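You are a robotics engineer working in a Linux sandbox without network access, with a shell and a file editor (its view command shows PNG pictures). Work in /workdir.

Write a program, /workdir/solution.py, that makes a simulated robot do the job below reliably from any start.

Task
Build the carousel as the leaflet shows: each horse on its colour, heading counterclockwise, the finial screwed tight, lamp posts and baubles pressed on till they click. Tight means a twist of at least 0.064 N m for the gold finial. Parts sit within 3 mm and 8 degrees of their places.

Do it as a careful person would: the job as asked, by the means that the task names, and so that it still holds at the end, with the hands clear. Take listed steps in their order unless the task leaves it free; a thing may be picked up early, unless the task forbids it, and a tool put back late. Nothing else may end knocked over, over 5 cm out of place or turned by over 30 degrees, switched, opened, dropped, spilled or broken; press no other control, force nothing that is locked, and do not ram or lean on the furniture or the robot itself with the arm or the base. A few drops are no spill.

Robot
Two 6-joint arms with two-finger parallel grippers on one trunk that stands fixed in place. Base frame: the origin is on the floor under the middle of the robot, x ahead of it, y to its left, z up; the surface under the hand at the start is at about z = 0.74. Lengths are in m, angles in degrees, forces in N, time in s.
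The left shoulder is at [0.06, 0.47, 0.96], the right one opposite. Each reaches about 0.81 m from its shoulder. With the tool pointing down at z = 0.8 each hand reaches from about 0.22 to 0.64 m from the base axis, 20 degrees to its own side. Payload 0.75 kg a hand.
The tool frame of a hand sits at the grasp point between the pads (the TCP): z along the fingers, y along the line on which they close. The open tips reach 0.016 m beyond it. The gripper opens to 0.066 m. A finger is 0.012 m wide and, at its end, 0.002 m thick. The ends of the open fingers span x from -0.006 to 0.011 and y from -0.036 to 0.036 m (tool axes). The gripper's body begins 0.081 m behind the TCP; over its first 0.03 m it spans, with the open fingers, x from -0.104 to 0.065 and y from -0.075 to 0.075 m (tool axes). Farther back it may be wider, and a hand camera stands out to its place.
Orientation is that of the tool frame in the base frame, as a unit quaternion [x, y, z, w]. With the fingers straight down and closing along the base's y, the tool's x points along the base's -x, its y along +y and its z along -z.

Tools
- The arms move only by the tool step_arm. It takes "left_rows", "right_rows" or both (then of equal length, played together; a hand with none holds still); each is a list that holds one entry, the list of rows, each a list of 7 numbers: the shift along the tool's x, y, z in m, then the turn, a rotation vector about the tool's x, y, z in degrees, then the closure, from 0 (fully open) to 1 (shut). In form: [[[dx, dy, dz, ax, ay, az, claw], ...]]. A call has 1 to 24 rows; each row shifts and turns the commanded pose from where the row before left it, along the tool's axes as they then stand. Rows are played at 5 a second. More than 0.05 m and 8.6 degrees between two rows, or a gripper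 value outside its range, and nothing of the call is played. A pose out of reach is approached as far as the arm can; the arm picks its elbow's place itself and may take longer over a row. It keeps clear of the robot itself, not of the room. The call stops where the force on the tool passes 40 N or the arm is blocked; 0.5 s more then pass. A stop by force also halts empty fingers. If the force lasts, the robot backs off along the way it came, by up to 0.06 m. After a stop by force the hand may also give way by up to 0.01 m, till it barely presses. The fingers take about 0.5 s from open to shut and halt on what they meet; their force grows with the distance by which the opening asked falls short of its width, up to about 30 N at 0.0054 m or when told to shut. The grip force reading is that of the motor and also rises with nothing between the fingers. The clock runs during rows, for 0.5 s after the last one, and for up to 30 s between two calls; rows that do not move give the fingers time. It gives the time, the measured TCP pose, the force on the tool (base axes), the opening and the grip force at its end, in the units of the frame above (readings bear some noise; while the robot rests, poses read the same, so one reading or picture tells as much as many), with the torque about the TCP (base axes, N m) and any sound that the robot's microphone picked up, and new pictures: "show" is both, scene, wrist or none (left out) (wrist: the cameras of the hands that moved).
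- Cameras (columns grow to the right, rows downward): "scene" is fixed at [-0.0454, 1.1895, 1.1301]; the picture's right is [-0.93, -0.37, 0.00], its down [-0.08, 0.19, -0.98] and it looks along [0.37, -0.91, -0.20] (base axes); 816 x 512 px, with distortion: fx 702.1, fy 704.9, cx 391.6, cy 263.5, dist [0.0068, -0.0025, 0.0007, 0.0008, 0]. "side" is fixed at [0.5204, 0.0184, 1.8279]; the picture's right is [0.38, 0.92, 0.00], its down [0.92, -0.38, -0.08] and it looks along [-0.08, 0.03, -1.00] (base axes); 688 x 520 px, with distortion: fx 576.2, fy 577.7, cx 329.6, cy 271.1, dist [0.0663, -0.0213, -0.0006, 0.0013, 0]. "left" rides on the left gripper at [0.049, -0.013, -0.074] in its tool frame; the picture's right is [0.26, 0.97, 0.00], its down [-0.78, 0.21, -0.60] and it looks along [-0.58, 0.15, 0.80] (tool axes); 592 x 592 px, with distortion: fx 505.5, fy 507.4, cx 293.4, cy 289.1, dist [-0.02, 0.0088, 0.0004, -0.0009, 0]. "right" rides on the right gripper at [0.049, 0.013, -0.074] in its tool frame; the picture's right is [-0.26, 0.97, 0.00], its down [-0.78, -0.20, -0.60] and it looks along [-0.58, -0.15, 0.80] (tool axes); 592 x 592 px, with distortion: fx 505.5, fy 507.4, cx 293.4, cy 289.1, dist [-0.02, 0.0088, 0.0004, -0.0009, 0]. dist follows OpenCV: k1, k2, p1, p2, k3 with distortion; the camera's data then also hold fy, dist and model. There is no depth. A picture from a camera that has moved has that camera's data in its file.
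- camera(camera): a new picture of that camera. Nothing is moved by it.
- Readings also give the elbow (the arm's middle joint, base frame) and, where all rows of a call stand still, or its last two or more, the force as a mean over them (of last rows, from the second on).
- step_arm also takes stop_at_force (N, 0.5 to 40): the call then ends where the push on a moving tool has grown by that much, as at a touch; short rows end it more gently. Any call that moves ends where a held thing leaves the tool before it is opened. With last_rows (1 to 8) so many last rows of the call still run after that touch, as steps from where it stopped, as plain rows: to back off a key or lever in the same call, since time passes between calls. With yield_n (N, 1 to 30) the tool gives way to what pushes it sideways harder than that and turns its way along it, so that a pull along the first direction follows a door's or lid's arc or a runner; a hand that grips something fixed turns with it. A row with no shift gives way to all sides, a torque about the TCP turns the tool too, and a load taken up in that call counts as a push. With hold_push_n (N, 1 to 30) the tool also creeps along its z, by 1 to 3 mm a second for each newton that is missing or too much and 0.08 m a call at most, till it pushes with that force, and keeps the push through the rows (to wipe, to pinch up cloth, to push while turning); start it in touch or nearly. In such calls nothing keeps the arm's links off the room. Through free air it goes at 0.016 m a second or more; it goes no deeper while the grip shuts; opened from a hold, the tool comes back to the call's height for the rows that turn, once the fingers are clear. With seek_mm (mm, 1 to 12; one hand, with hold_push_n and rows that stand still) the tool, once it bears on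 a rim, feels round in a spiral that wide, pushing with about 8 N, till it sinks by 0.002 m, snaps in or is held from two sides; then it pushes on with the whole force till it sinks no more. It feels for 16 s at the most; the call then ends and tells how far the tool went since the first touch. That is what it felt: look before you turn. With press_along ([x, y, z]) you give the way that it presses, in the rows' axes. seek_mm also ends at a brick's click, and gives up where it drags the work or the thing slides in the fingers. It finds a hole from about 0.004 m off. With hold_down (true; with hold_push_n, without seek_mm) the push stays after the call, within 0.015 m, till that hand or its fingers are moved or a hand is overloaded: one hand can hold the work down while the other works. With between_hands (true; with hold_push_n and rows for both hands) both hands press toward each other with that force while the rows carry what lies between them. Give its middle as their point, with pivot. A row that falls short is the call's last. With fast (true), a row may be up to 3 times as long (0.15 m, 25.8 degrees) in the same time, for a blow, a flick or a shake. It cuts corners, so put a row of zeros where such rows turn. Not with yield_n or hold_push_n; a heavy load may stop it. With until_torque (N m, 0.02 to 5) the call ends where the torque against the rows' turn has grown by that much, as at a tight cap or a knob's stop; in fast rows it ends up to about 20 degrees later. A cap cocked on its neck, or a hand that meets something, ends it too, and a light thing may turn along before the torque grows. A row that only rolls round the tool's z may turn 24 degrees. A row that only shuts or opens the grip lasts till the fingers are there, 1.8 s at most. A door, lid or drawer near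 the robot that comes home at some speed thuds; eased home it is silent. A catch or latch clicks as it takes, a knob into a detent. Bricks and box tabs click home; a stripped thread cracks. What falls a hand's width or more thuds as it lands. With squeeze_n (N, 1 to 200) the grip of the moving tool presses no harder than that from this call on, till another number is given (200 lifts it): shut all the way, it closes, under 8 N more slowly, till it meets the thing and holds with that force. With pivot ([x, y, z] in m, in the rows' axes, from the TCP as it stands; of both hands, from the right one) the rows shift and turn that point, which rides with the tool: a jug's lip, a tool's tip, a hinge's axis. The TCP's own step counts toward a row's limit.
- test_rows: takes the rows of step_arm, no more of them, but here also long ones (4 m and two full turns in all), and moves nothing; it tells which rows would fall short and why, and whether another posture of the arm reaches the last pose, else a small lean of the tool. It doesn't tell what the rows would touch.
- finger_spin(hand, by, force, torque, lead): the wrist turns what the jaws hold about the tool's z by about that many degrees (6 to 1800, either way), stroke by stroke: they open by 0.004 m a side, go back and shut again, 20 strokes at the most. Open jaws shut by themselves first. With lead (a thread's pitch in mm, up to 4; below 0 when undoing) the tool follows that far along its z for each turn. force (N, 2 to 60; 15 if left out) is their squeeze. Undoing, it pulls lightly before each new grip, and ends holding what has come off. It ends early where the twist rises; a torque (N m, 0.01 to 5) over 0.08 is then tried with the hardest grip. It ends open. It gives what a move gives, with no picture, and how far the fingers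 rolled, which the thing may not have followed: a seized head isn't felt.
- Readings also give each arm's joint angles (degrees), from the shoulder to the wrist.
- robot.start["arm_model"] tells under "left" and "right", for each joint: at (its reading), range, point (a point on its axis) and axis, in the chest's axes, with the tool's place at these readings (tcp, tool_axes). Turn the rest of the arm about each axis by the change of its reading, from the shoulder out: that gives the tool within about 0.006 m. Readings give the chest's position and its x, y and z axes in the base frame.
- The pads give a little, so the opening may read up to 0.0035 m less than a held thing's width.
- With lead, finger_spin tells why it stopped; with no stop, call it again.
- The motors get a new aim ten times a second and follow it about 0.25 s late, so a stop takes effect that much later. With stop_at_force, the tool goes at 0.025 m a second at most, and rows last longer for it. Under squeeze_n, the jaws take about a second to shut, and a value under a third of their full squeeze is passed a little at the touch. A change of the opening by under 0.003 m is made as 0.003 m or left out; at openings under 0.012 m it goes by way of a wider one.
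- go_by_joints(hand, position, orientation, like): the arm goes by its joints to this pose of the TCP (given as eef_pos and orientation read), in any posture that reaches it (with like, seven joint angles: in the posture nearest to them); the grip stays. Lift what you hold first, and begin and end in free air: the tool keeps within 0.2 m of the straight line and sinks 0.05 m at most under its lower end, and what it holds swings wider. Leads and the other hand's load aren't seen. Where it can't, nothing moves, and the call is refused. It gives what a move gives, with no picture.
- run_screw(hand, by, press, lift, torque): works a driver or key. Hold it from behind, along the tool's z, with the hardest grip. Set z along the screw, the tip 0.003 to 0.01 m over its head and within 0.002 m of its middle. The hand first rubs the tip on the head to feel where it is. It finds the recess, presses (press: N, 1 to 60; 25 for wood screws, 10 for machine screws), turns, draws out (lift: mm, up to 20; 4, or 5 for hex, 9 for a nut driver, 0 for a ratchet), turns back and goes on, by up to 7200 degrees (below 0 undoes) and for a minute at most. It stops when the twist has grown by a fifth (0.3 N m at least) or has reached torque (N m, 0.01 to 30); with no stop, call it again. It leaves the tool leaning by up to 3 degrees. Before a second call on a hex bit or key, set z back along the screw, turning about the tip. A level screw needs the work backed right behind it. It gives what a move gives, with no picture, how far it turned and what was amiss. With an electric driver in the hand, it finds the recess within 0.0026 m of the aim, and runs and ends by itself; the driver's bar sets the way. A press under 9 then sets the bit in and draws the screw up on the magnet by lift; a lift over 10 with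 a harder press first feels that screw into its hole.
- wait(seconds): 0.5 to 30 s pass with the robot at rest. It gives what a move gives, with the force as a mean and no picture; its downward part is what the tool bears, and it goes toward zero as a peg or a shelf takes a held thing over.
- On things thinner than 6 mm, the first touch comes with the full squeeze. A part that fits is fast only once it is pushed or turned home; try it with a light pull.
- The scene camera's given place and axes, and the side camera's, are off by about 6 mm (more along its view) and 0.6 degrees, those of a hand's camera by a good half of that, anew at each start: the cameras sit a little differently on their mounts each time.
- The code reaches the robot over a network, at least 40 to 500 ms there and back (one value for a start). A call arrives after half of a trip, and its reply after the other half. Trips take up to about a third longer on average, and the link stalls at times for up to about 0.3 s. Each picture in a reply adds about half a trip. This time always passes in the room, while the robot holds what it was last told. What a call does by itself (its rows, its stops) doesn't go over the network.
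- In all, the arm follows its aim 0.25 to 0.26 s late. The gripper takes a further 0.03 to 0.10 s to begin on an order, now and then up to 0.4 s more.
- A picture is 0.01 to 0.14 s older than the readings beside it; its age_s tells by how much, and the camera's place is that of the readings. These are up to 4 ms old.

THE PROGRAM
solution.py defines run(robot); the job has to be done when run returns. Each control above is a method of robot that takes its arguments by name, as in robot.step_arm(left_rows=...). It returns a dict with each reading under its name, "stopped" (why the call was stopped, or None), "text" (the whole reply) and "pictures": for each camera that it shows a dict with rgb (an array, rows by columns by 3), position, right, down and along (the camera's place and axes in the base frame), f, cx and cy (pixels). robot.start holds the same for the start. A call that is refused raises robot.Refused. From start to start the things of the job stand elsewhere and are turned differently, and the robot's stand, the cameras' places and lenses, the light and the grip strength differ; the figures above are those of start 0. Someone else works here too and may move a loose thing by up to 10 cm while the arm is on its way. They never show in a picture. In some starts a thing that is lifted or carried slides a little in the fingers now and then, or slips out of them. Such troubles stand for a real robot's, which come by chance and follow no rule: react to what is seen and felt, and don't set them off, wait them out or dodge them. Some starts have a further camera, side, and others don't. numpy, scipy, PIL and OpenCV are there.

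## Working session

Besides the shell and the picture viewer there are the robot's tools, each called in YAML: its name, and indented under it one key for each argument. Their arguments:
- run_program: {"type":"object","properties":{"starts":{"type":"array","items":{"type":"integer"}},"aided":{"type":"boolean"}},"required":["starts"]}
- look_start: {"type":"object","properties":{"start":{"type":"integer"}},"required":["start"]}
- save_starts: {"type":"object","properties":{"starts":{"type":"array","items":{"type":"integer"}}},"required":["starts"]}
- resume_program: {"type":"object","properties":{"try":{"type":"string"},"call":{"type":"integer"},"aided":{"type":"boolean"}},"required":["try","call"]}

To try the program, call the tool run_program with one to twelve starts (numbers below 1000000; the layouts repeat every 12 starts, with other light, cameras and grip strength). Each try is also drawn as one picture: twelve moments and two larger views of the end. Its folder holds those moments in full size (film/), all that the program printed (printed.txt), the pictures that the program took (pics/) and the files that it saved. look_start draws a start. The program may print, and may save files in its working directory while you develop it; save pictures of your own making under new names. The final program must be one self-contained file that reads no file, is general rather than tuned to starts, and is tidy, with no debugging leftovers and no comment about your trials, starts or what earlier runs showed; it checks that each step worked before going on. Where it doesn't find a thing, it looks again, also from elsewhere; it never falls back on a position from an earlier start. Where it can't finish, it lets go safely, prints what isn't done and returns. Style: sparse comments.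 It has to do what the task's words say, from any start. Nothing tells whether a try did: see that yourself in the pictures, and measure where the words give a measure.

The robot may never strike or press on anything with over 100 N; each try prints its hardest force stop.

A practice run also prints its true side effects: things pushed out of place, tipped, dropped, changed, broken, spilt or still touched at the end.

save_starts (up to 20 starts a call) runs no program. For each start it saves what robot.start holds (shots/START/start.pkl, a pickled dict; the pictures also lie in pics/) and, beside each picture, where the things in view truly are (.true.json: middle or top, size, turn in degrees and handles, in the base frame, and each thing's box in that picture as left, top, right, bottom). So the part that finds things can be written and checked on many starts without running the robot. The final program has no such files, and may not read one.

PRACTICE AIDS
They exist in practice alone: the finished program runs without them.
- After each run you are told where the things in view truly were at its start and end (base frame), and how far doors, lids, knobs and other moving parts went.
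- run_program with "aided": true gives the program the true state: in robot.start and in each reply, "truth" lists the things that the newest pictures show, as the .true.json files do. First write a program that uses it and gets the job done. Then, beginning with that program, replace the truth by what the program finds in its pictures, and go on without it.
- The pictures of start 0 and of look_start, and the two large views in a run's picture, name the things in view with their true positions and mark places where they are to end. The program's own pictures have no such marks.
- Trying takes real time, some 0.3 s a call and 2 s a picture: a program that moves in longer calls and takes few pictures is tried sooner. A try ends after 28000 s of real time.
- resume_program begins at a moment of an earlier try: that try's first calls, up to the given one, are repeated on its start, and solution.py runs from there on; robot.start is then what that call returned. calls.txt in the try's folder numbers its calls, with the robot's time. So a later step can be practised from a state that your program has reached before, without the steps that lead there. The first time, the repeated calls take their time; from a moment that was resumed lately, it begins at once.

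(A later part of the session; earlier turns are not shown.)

```bash
cd /workdir && sed -n 1,560p solution.py
```

```text
"""Builds the toy carousel with both arms.

All poses are 4x4 matrices in the deck frame: origin in the middle of the carousel's deck, z up,
x toward the wind-up key. A part's own frame has its origin under its foot and z along its axis.
"""
import itertools
import re
from contextlib import contextmanager, suppress

import cv2
import numpy as np
from scipy.sparse.csgraph import dijkstra
from scipy.spatial import ConvexHull, cKDTree
from scipy.spatial.transform import Rotation

DEG = np.pi / 180
MM = 1e-3
X, Y, Z = 0, 1, 2
DOWN = np.array([0, 0, -1.0])
LOOSE, HELD, MISSING, FITTED = range(4)
RANDOM = np.random.default_rng(1)
norm = np.linalg.norm
inv = np.linalg.inv


class Trouble(Exception):
    """A step did not work out; it may be tried again."""


class NoWay(Trouble):
    """An arm cannot get to a posture."""


# ---------------------------------------------------------------- geometry

def turn(axis, angle):
    angle = np.asarray(angle, float)
    m = np.tile(np.eye(4), angle.shape + (1, 1))
    i, j = (axis + 1) % 3, (axis + 2) % 3
    m[..., i, i] = m[..., j, j] = np.cos(angle)
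    m[..., j, i] = np.sin(angle)
    m[..., i, j] = -np.sin(angle)
    return m


def shift(x=0.0, y=0.0, z=0.0):
    p = np.stack(np.broadcast_arrays(x, y, z), -1)
    m = np.tile(np.eye(4), p.shape[:-1] + (1, 1))
    m[..., :3, 3] = p
    return m


def raised(pose, height):
    return shift(z=height) @ pose


def upright(pose):
    return shift(*pose[:3, 3]) @ turn(Z, np.arctan2(pose[1, 0], pose[0, 0]))


def frame(rotation, position):
    m = shift(*position)
    m[:3, :3] = rotation
    return m


def twist(v):
    """The pose of a shift v[:3] and a rotation vector v[3:]."""
    return frame(Rotation.from_rotvec(v[3:]).as_matrix(), v[:3])


def untwist(m):
    return np.r_[m[:3, 3], Rotation.from_matrix(m[:3, :3]).as_rotvec()]


def nudged(m, v):
    """The pose m shifted by v[:3] and turned about its own origin by v[3:], both in outer axes."""
    return frame(Rotation.from_rotvec(v[3:]).as_matrix() @ m[:3, :3], m[:3, 3] + v[:3])


def gap(a, b):
    """The nudge that takes pose a to pose b."""
    rotation = Rotation.from_matrix(b[..., :3, :3] @ np.swapaxes(a[..., :3, :3], -1, -2))
    return np.concatenate([b[..., :3, 3] - a[..., :3, 3], rotation.as_rotvec()], -1)


def apply(m, points):
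    return np.asarray(points) @ np.swapaxes(m[..., :3, :3], -1, -2) + m[..., None, :3, 3]


def unit(v):
    return v / (norm(v, axis=-1, keepdims=True) + 1e-12)


def wrap(angle, period=2 * np.pi):
    return (angle + period / 2) % period - period / 2


def between(a, b):
    """The shortest rotation vector that takes direction a to direction b."""
    axis = np.cross(a, b)
    return unit(axis) * np.arctan2(norm(axis), np.dot(a, b))


def bell(offsets, spread):
    return np.exp(-0.5 * (offsets ** 2).sum(-1) / spread ** 2)


def combos(*ranges):
    return np.array(list(itertools.product(*ranges)), float).T



# ---------------------------------------------------------------- shapes (given in mm)

WOOD, GREY, GOLD, WHITE, PURPLE, TEAL, PINK, BLACK, PALE, OTHER, HOLE = range(11)
TABLE_Z, TRAY_Z = -50 * MM, -38 * MM
TRAY_LOW, TRAY_HIGH = np.array([-105, -329]) * MM, np.array([125, 329]) * MM
DECK_RADIUS, KEY_SPOT = 79 * MM, np.array([90, 0, -22.5]) * MM
TRAY_SOCKETS, SOCKET_DEPTH = combos((5, -60), (-140, -225, -295)).T * MM, 7 * MM
TRAY_PEGS = [(80, y) for y in (-130, -180, -230, -280)] + [(102, y) for y in (139, 191, 243, 295)] + [(-15, 295)]
PATCHES = (PURPLE, WHITE, PINK, TEAL)


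def placed(m, faces):
    return [(apply(m, corners), colour) for corners, colour in faces]


def lathe(profile, sides=24):
    """Faces of a turned body. Rows are (radius, height[, colours of the band that ends there])."""
    a = np.arange(sides + 1) * 2 * np.pi / sides
    rings = [np.c_[r * np.cos(a), r * np.sin(a), np.full(sides + 1, z)] for r, z, *_ in profile]
    faces, colours = [], None
    for row, low, high in zip(profile[1:], rings, rings[1:]):
        colours = row[2:] or colours
        for k in range(sides):
            faces.append((np.array([low[k], low[k + 1], high[k + 1], high[k]]), colours[k * len(colours) // sides]))
    return faces


def decal(outline, z, colour):
    return [(np.c_[outline, np.full(len(outline), z)], colour)]


def hull(low, high, colour):
    """Faces of the body between two counterclockwise convex outlines."""
    low, high = np.array(low, float), np.array(high, float)
    walls = [np.array([low[k - 1], low[k], high[k], high[k - 1]]) for k in range(len(low))]
    return [(corners, colour) for corners in walls + [low[::-1], high]]


def prism(outline, z0, z1, colour):
    return hull(decal(outline, z0, colour)[0][0], decal(outline, z1, colour)[0][0], colour)


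def oblong(x0, x1, y0, y1):
    return [(x0, y0), (x1, y0), (x1, y1), (x0, y1)]


def square(half):
    return oblong(-half, half, -half, half)


def disc(radius, sides=16):
    a = np.arange(sides) * 2 * np.pi / sides
    return radius * np.c_[np.cos(a), np.sin(a)]


def slab(outline, y0, y1, colour):
    """A side outline (x, z) drawn out along y."""
    return placed(turn(X, np.pi / 2), prism(outline, -y1, -y0, colour))


class Shape:
    """A triangle mesh with its edges, an even sprinkle of surface points and the tips that it can rest on."""

    def __init__(self, faces, spacing=3.0):
        fans = [((c[0], c[k], c[k + 1]), colour) for c, colour in faces for k in range(1, len(c) - 1)]
        corners = np.array([f[0] for f in fans]) * MM
        across = np.cross(corners[:, 1] - corners[:, 0], corners[:, 2] - corners[:, 0])
        real = norm(across, axis=1) > 1e-10
        self.corners, self.normals = corners[real], unit(across[real])
        self.colours = np.array([f[1] for f in fans])[real]
        users = {}
        for index, triangle in enumerate(np.round(self.corners, 6)):
            for k in range(3):
                users.setdefault(tuple(sorted((tuple(triangle[k - 1]), tuple(triangle[k])))), []).append(index)
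        self.edges = np.array(list(users))
        self.sides = np.array([(u[0], u[-1]) for u in users.values()])
        a, b = self.sides.T
        self.marked = (a == b) | (self.colours[a] != self.colours[b])
        area = norm(across[real], axis=1) / 2
        rng = np.random.default_rng(0)
        count = int(6 * area.sum() / (spacing * MM) ** 2) + 300
        owner = rng.choice(len(area), count, p=area / area.sum())
        points = (rng.dirichlet(np.ones(3), count)[:, :, None] * self.corners[owner]).sum(1)
        keep = np.unique(np.floor(points / (spacing * MM)), axis=0, return_index=True)[1]
        keep = rng.permutation(keep)
        self.points, self.owner = points[keep], owner[keep]
        self.vertices = np.unique(np.round(self.corners.reshape(-1, 3), 6), axis=0)
        self.tips = self.vertices[ConvexHull(self.vertices).vertices]
        self.middle = (self.vertices.min(0) + self.vertices.max(0)) / 2
        self.radius = norm(self.vertices - self.middle, axis=1).max()


def post_shape():
    return Shape(lathe([(0, 0), (2.2, 0, HOLE), (6.8, 0, GOLD), (6.8, 8), (2.3, 12), (2.3, 27), (6.5, 29, WHITE),
                        (6.5, 40), (6.8, 40.05, GOLD), (6.8, 41.5), (1, 45.7), (0, 46)]), 2)


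def bauble_shape():
    return Shape(lathe([(0, 0), (2.2, 0, HOLE), (7, 0, PURPLE), (7, 9), (7.8, 11.3), (8.15, 14), (7.1, 18),
                        (4.7, 20.9), (0, 22.6)]), 2)


def finial_shape():
    return Shape(lathe([(0, 0), (11.9, 0, GOLD), (11.9, 12), (4, 16), (7.8, 20), (7.8, 24), (3.9, 29), (0.7, 35), (0, 35)]), 2)


def barrel_faces(colour):
    return lathe([(0, 10), (16.1, 10, colour), (17.05, 11), (17.05, 11.9), (17.2, 11.95, GOLD), (17.2, 15.05),
                  (17.05, 15.1, colour), (17.05, 44.9), (17.2, 44.95, GOLD), (17.2, 48.1), (17.05, 48.15, colour),
                  (17.05, 49.1), (16.1, 50.1), (0, 50.1)], 32)


def key_faces(colour):
    """The square tenon of a column, and the lower one's socket."""
    tenon = hull(np.c_[square(6.5), [0] * 4], np.c_[square(8), [1.5] * 4], PALE)[:5] + prism(square(8), 1.5, 10, PALE)[:4]
    return tenon + (decal(square(8.4), 50.15, HOLE) if colour == TEAL else [])


def column_shape(colour):
    rod = lathe([(2.9, 50), (2.9, 103, GOLD), (2, 104), (0, 104)], 12) if colour == WHITE else []
    return Shape(barrel_faces(colour) + key_faces(colour) + rod, 2.5)


def horse_shape(colour):
    faces = prism(oblong(-8, 8, -4.9, 4.9), 0, 10.3, GOLD)
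    faces += lathe([(1.95, 10.3), (1.95, 44, GOLD)], 10) + lathe([(1.95, 58), (1.95, 88, GOLD), (0, 88)], 10)
    faces += slab([(-15.3, 43.3), (12.4, 43.2), (13.3, 50), (5, 57.4), (-12.5, 57.2), (-17, 54)], -6, 6, colour)
    faces += slab([(4, 56), (13.3, 50), (17.6, 63), (16.7, 70.6), (14, 72), (9.6, 65.6)], -6, 6, colour)
    faces += slab([(16.6, 63), (23, 59.5), (25.4, 62), (18.7, 70.3), (15, 70)], -6, 6, colour)
    faces += slab(oblong(-6.5, 3.6, 50, 58), -6.5, 6.5, GOLD)
    faces += slab([(3.6, 58), (7, 58), (12, 71), (9.9, 71), (5.4, 65)], -2, 2, GOLD)
    frills = slab([(-24.9, 44.7), (-17.7, 52.4), (-16, 55.7), (-21, 56.3), (-24.8, 51.8)], -2, 2, GOLD)
    for y0, y1 in ((-6, -2.2), (2.2, 6)):
        frills += slab([(-19.8, 31), (-13.2, 37.3), (-9.4, 45), (-14.5, 46), (-22.4, 31.6)], y0, y1, colour)
        frills += slab([(8.2, 44), (15.3, 37.8), (19.7, 37.6), (12.7, 47)], y0, y1, colour)
        frills += slab([(12.4, 30.8), (14.8, 30), (19.7, 37.6), (15.3, 37.8)], y0, y1, colour)
    shape = Shape(faces + frills, 2.5)
    shape.tips = Shape(faces).tips
    return shape


def canopy_shape():
    stripes = (PINK, WHITE) * 8
    faces = lathe([(0, 0), (72.5, 0, OTHER), (72.5, 6, *stripes), (75.1, 7.3, GOLD), (75, 8.9), (72.9, 9.4),
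                   (15, 30, *stripes), (15, 46, WHITE), (3.35, 46), (0, 46, HOLE)], 48)
    for k in range(4):
        faces += placed(turn(Z, k * 90 * DEG) @ shift(54), lathe(
            [(7.9, 13), (7.9, 21.7, WHITE), (1.9, 21.7), (1.9, 26.5, GOLD), (0, 26.5)], 12))
    return Shape(faces, 3.5)


def deck_shape():
    faces = lathe([(79, -38), (77.5, -8, OTHER), (79, -8), (79, -5.8), (77.8, -5.8), (77.8, 0), (0, 0, WOOD)], 64)
    faces += decal(square(8.4), 0.05, HOLE)
    faces += prism(oblong(85, 94, -10, 10), -21.5, -18, OTHER) + prism(oblong(78, 85, -2, 2), -21.5, -18, OTHER)
    for k, colour in enumerate(PATCHES):
        faces += placed(turn(Z, k * 90 * DEG), decal([(60, -16), (60, 16), (48, 27), (36, 16), (36, -16)], 0.03, colour)
                        + decal(oblong(42.65, 53.35, -8.35, 8.35), 0.06, HOLE)
                        + placed(shift(47, 47), lathe([(1.9, 0), (1.9, 5.3, GOLD), (0, 5.3)], 12)))
    return Shape(faces, 4)


def tray_shape():
    (x0, y0), (x1, y1) = TRAY_LOW / MM, TRAY_HIGH / MM
    faces = decal(oblong(x0, x1, y0, y1), -38, GREY) + prism(oblong(x0, x1, y0, y1), -50, -38, OTHER)[:4]
    for x in (5, -60):
        faces += decal(oblong(x - 8.4, x + 8.4, -303.4, -286.6), -37.95, HOLE)
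        for y in (-140, -225):
            faces += decal(oblong(x - 5.35, x + 5.35, y - 8.35, y + 8.35), -37.95, HOLE)
    for x, y in TRAY_PEGS:
        faces += placed(shift(x, y, -38), lathe([(1.8, 0), (1.8, 4, OTHER), (0, 4)], 8))
    return Shape(faces, 30)


def finger_shape(side):
    """A finger in tool axes, shut; side is +1 or -1 for the one on that side of y."""
    sections = [(16, -3.5, 8.5, 0, 2), (-20, -13, 15, 4, 17), (-50, -25, 27, 7.5, 26), (-72, -20, 20, 8, 27)]
    rings = [np.c_[oblong(x0, x1, *sorted((side * y0, side * y1))), np.full(4, z)] for z, x0, x1, y0, y1 in sections]
    return Shape([face for high, low in zip(rings, rings[1:]) for face in hull(low, high, BLACK)], 4)


DECK, TRAY, BARREL = deck_shape(), tray_shape(), Shape(barrel_faces(OTHER))
FINGER, FINGER_MATE = finger_shape(1), finger_shape(-1)


# ---------------------------------------------------------------- pictures

# Colour and its share, then middle and spread of log(r/g), log(b/g) and log brightness, with the tray as neutral grey.
SHADES = np.array([
    (WOOD, 0.75, 0.15, -0.28, 0.58, 0.03, 0.035, 0.12),
    (WOOD, 0.25, 0.17, -0.31, 0.25, 0.03, 0.04, 0.3),
    (GREY, 0.8, 0, 0, 0.03, 0.025, 0.025, 0.15),
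    (GREY, 0.2, 0.02, -0.02, -0.3, 0.03, 0.035, 0.2),
    (GOLD, 0.12, 0.12, -0.55, 0.6, 0.08, 0.15, 0.15),
    (GOLD, 0.55, 0.29, -0.8, 0.2, 0.05, 0.12, 0.3),
    (GOLD, 0.33, 0.4, -1, 0.05, 0.07, 0.18, 0.3),
    (WHITE, 0.35, 0.04, -0.16, 0.62, 0.03, 0.04, 0.15),
    (WHITE, 0.4, 0.01, -0.05, 0.65, 0.03, 0.04, 0.13),
    (WHITE, 0.25, 0.08, -0.16, 0.2, 0.05, 0.06, 0.25),
    (PURPLE, 1, 0.31, 0.55, 0.2, 0.06, 0.1, 0.35),
    (TEAL, 1, -0.7, -0.1, 0.1, 0.25, 0.05, 0.35),
    (PINK, 1, 0.62, 0.2, 0.45, 0.1, 0.08, 0.3),
    (BLACK, 1, 0.08, -0.11, -0.95, 0.06, 0.06, 0.3),
])
WOOD_TINT = np.array([0.56, 0.4, 0.12])
HUE_BINS, LIGHT_BINS = 0.25 * np.sinh(np.linspace(-2.7, 2, 70)), np.linspace(-1.8, 1, 26)


def colour_odds():
    """The odds of each colour for every bin of the three features."""
    features = combos(HUE_BINS, HUE_BINS, LIGHT_BINS).T
    odds = np.zeros((HOLE + 1, len(features)), np.float32)
    for colour, share, *row in SHADES:
        off = (((features - row[:3]) / row[3:]) ** 2).sum(1)
        odds[int(colour)] += share * (1 + off / 8) ** -5.5 / np.prod(row[3:])
    odds[OTHER] += 0.5
    odds /= odds.sum(0)
    odds[PALE] = odds[WHITE] + odds[GREY]
    return odds


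ODDS = colour_odds()


def cast(origin, rays, scene):
    """For each ray: distance, colour and index of the first of the scene's (shape, pose) pairs that it meets."""
    far = np.full(len(rays), np.inf)
    colour, which = np.full(len(rays), -1), np.full(len(rays), -1)
    for index, (shape, pose) in enumerate(scene):
        eye, own = (origin - pose[:3, 3]) @ pose[:3, :3], rays @ pose[:3, :3]
        near = np.flatnonzero(norm(np.cross(own, shape.middle - eye), axis=1) < shape.radius)
        corners = shape.corners - eye
        front = (corners[:, 0] * shape.normals).sum(1) < -1e-9
        if not len(near) or not front.any():
            continue
        a, b, c = corners[front].transpose(1, 0, 2)
        volume = (a * np.cross(b, c)).sum(1, keepdims=True)
        u, v, w = (np.float32(own[near]) @ np.float32(np.cross(p, q) / volume).T for p, q in ((b, c), (c, a), (a, b)))
        closeness = np.where(np.minimum(np.minimum(u, v), w) >= -1e-4, u + v + w, 0)
        first = closeness.argmax(1)
        distance = 1 / (closeness[np.arange(len(near)), first] + 1e-9)
        nearer = distance < np.minimum(far[near], 10)
        hit = near[nearer]
        far[hit], colour[hit], which[hit] = distance[nearer], shape.colours[front][first[nearer]], index
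    return far, colour, which


def not_behind(things, eye, points):
    """Those (shape, pose) pairs that are not the background of these points."""
    far, _, which = cast(eye, unit(points - eye), things)
    beyond = np.sign(far - norm(points - eye, axis=1))
    return [thing for index, thing in enumerate(things) if beyond[which == index].sum() < 0.15 * len(points)]


def ground(points):
    """Height of the table, the tray or the deck under these points."""
    x, y = points[..., 0], points[..., 1]
    on_tray = (x > TRAY_LOW[0]) & (x < TRAY_HIGH[0]) & (y > TRAY_LOW[1]) & (y < TRAY_HIGH[1])
    return np.where(x * x + y * y < DECK_RADIUS ** 2, 0, np.where(on_tray, TRAY_Z, TABLE_Z))


class View:
    """One picture, freed of distortion, with the pose of its camera."""

    def __init__(self, picture):
        self.focal = np.array([picture["f"], picture.get("fy", picture["f"])])
        self.centre = np.array([picture["cx"], picture["cy"]])
        lens = np.array([[self.focal[0], 0, self.centre[0]], [0, self.focal[1], self.centre[1]], [0, 0, 1]])
        self.rgb = cv2.undistort(picture["rgb"], lens, np.array(picture.get("dist", np.zeros(5)), float))
        self.size = np.array(self.rgb.shape[1::-1])
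        u, _, vt = np.linalg.svd(np.c_[picture["right"], picture["down"], picture["along"]])
        self.read = frame(u @ vt, picture["position"])
        self.pose = self.read
        self.shades = self.covered = None
        self.screens = []

    def project(self, points):
        local = (points - self.pose[:3, 3]) @ self.pose[:3, :3]
        return local[..., :2] / np.maximum(local[..., 2:], 1e-3) * self.focal + self.centre

    def rays(self, pixels):
        flat = (np.asarray(pixels, float) - self.centre) / self.focal
        return unit(np.concatenate([flat, np.ones(flat.shape[:-1] + (1,))], -1)) @ self.pose[:3, :3].T

    def on_level(self, pixels, z):
        rays = self.rays(pixels)
        return self.pose[:3, 3] + rays * (z - self.pose[2, 3]) / np.minimum(rays[..., 2:], -1e-3)

    def holds(self, pixels, margin=2):
        return ((pixels > margin) & (pixels < self.size - 1 - margin)).all(-1)

    def white_point(self):
        """Log colour of the tray in this picture's light, judged from the tray and table in view."""
        pixels = combos(range(8, self.size[0], 10), range(8, self.size[1], 10)).T.astype(int)
        shade = np.log(self.rgb[pixels[:, 1], pixels[:, 0]] + 6.0)
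        points = self.on_level(pixels, TRAY_Z)
        bare = (np.abs(points[:, :2] - (-0.05, 0)) < (0.24, 0.55)).all(1) & (shade.max(1) > 4.2)
        warmth = shade[:, 0] - shade[:, 2]
        tray = bare & (ground(points) == TRAY_Z) & (warmth < 0.25) & (norm(points[:, :2], axis=1) > 0.1)
        table = bare & (ground(points) == TABLE_Z) & (warmth > 0.25) & (shade[:, 0] < np.log(256))
        votes = np.r_[shade[tray], shade[table] - WOOD_TINT]
        return np.median(votes, 0) if len(votes) > 150 else None

    def features(self, white):
        shade = np.log(cv2.GaussianBlur(np.float32(self.rgb), (0, 0), 0.8) + 6) - np.float32(white)
        return np.dstack([shade[..., 0] - shade[..., 1], shade[..., 2] - shade[..., 1], shade.max(2)])

    def classify(self, white):
        bins = [np.searchsorted((edges[1:] + edges[:-1]) / 2, feature)
                for edges, feature in zip((HUE_BINS, HUE_BINS, LIGHT_BINS), np.moveaxis(self.features(white), 2, 0))]
        self.shades = np.int32((bins[0] * len(HUE_BINS) + bins[1]) * len(LIGHT_BINS) + bins[2])

    def index(self, pixels):
        index = np.clip(pixels + 0.5, 0, self.size - 1).astype(int)
        return index[..., 1], index[..., 0]

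    def share(self, pixels, colours):
        """How surely each pixel has the given colour."""
        return ODDS[colours, self.shades[self.index(pixels)]]

    def cover(self, things):
        """Marks where these (shape, pose) pairs and the fingers stand in the picture."""
        self.covered = np.zeros(self.rgb.shape[:2], np.uint8)
        for shape, pose in [*things, *self.screens]:
            corners = apply(pose, shape.corners)
            facing = ((self.pose[:3, 3] - corners[:, 0]) * (shape.normals @ pose[:3, :3].T)).sum(1) > 0
            ahead = ((corners - self.pose[:3, 3]) @ self.pose[:3, 2]).max(1) > 0.01
            if self.holds(self.project(corners), -200).any():
                for triangle in np.int32(np.clip(self.project(corners[facing & ahead]), -3e4, 3e4)):
                    cv2.fillConvexPoly(self.covered, triangle, 1)
        self.covered = cv2.dilate(self.covered, np.ones((3, 3), np.uint8))

    def shows(self, pixels):
        return self.holds(pixels) & (self.covered[self.index(pixels)] == 0)

    def outline(self, shape, pose, others=(), pitch=5):
        """Points on the visible edges of a shape: place, picture normal and the colours behind and ahead."""
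        eye = self.pose[:3, 3]
        facing = (((eye - pose[:3, 3]) @ pose[:3, :3] - shape.corners[:, 0]) * shape.normals).sum(1) > 0
        a, b = facing[shape.sides.T]
        ends = apply(pose, shape.edges[(a != b) | (a & shape.marked)].reshape(-1, 3)).reshape(-1, 2, 3)
        ends = ends[((ends - eye) @ self.pose[:3, 2] > 0.01).any(1)]
        reach = np.maximum(norm(ends.mean(1) - eye, axis=1), 0.03)
        across = norm(np.cross(ends[:, 1] - ends[:, 0], unit(ends.mean(1) - eye)), axis=1)
        marks = np.r_[0, np.cumsum(across / reach * self.focal[0])]
        along = np.arange(pitch / 2, marks[-1], max(pitch, marks[-1] / 700))
        edge = np.searchsorted(marks, along) - 1
        step = ends[edge, 1] - ends[edge, 0]
        points = ends[edge, 0] + step * ((along - marks[edge]) / np.diff(marks)[edge])[:, None]
        pixels = self.project(points)
        tangents = unit(self.project(points + unit(step) * 1e-4) - pixels)
        normals = tangents[:, ::-1] * (1, -1)
        inside = self.holds(pixels, 5)
        points, pixels, normals = points[inside], pixels[inside], normals[inside]
        scene = [(shape, pose), *others, *self.screens]
        rays = self.rays(np.r_[pixels - 1.2 * normals, pixels + 1.2 * normals])
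        far, colour, which = (v.reshape(2, -1) for v in cast(eye, rays, scene))
        depth = norm(points - eye, axis=1)
        own = (which == 0) & (np.abs(far - depth) < 0.004 + 0.012 * depth)
        clear = (far > depth - 0.002) | own
        keep = own.any(0) & clear.all(0) & (colour[0] != colour[1])
        colour = np.where((which == 0) | (colour == colour[::-1]), colour, -1)
        keep &= ((colour >= 0) & (colour != OTHER)).any(0)
        return points[keep], normals[keep], colour[:, keep]

    def match(self, points, normals, colours, reach):
        """Looks along each normal for the edge; gives its pixel and a weight from 0 to 1."""
        steps = np.arange(-reach - 4, reach + 4.1)
        pixels = self.project(points)
        line = pixels[:, None] + normals[:, None] * steps[:, None]
        aside = normals[:, None, ::-1] * (1, -1)
        profile = np.log(6 + sum(cv2.remap(self.rgb, np.float32(line + k * aside), None, cv2.INTER_LINEAR)
                                 / 3 for k in (-1.2, 0, 1.2)))
        linear = np.exp(profile)
        slope = linear[:, 2:] - linear[:, :-2]
        slope = norm(slope, axis=2) + norm(slope - slope.mean(2, keepdims=True), axis=2)
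        strength = slope[:, 3:-3]

        def sides(values):
            n = len(steps) - 8
            return ((values[:, 1:1 + n] + values[:, 2:2 + n]) / 2, (values[:, 6:6 + n] + values[:, 7:7 + n]) / 2)

        fit = np.zeros_like(strength)
        light = sides(profile.mean(2))
        for side, colour in enumerate(colours):
            found = sides(self.share(line, np.maximum(colour, 0)[:, None]))
            contrast = np.where((colour == HOLE)[:, None], np.clip(3 * (light[1 - side] - light[side]), 0, 1),
                                found[side] * (1 - found[1 - side]))
            fit = np.maximum(fit, contrast * ((colour >= 0) & (colour != OTHER))[:, None])
        dark = np.maximum(*sides(self.share(line, BLACK))) * ~np.isin(colours, (BLACK, HOLE, OTHER)).any(0)[:, None]
        peak = (strength >= slope[:, 2:-4]) & (strength > slope[:, 4:-2]) & self.holds(line[:, 4:-4])
        merit = peak * (0.08 + 0.92 * fit) * (1 - 0.9 * dark) * np.minimum(strength / 25, 1)
        best = (merit * np.sqrt(strength) * np.exp(-0.7 * (steps[4:-4] / reach) ** 2)).argmax(1)
        rows = np.arange(len(points))
        before, top, after = (slope[rows, best + 3 + k] for k in (-1, 0, 1))
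        offset = steps[best + 4] + np.clip(0.5 * (before - after) / (before - 2 * top + after - 1e-6), -1, 1)
        return pixels + normals * offset[:, None], merit[rows, best]

    def slopes(self, points, normals, about):
        """How far each point moves along its picture normal per nudge of its body about a point."""
        local = (points - self.pose[:3, 3]) @ self.pose[:3, :3]
        pull = normals * self.focal / local[:, 2:]
        pull = np.c_[pull, -(pull * local[:, :2]).sum(1) / local[:, 2]] @ self.pose[:3, :3].T
        return np.c_[pull, np.cross(points - about, pull)]

    def evidence(self, shape, pose, others, reach, about):
        """For each visible edge point of a shape its slopes, its offset from the edge in the picture and a weight."""
        points, normals, colours = self.outline(shape, pose, others)
        if len(points) < 4:
            return np.zeros((0, 6)), np.zeros(0), np.zeros(0)
        found, weight = self.match(points, normals, colours, reach)
        return self.slopes(points, normals, about), ((found - self.project(points)) * normals).sum(1), weight


def solve(slopes, offsets, weights, stiffness, pull, reach):
    """Robust least squares for a nudge; the prior has this stiffness and wants the nudge `pull`."""
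    nudge, noise = np.zeros(6), max(0.5, reach / 5)
    for scale in (4, 2.5, 1.5, 1):
        w = weights / (1 + ((offsets - slopes @ nudge) / (noise * scale)) ** 2) ** 2 / noise ** 2 / 4
        firmness = slopes.T @ (w[:, None] * slopes) + stiffness
        nudge = np.linalg.solve(firmness, slopes.T @ (w * offsets) + stiffness @ pull)
    return nudge, firmness


def fit_shape(shape, pose, views, prior, others=(), reaches=(8, 5, 3, 2)):
    """Fits a pose to the edges in the views. prior(pose) gives a stiffness and the nudge that it wants.

    Returns the pose, the share of edge points that were met, their number, and the pose's stiffness."""
    for reach in reaches:
        about = apply(pose, shape.middle[None])[0]
        slopes, offsets, weights = (np.concatenate(v) for v in zip(*(
            view.evidence(shape, pose, others, reach, about) for view in views)))
        nudge, firmness = solve(slopes, offsets, weights, *prior(pose), reach)
        pose = shift(*about) @ twist(nudge) @ shift(*-about) @ pose
    met = np.minimum(2 * weights, 1) / (1 + ((offsets - slopes @ nudge) / 1.2) ** 4)
    return pose, met.sum() / (len(met) + 3), len(met), firmness



# ---------------------------------------------------------------- arms

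UPPER_ARM, FOREARM, HAND = np.array([0.06, 0, 0.3]), 0.3, 0.1997
STRAIGHT_ELBOW = np.arctan2(UPPER_ARM[0], UPPER_ARM[2])
JOINT_LOW = np.array([-175, -104, 2, -175, -105, -175]) * DEG
JOINT_HIGH = np.array([175, 73, 178, 175, 126, 175]) * DEG
FULL_OPENING, PAD_END, PAD_HALF = 66 * MM, np.array([2.5, 0, 16]) * MM, 6 * MM
FRICTION = np.array([0.26, 0.85, 0.42, 0.15, 0.18, 0.3]) * DEG
```

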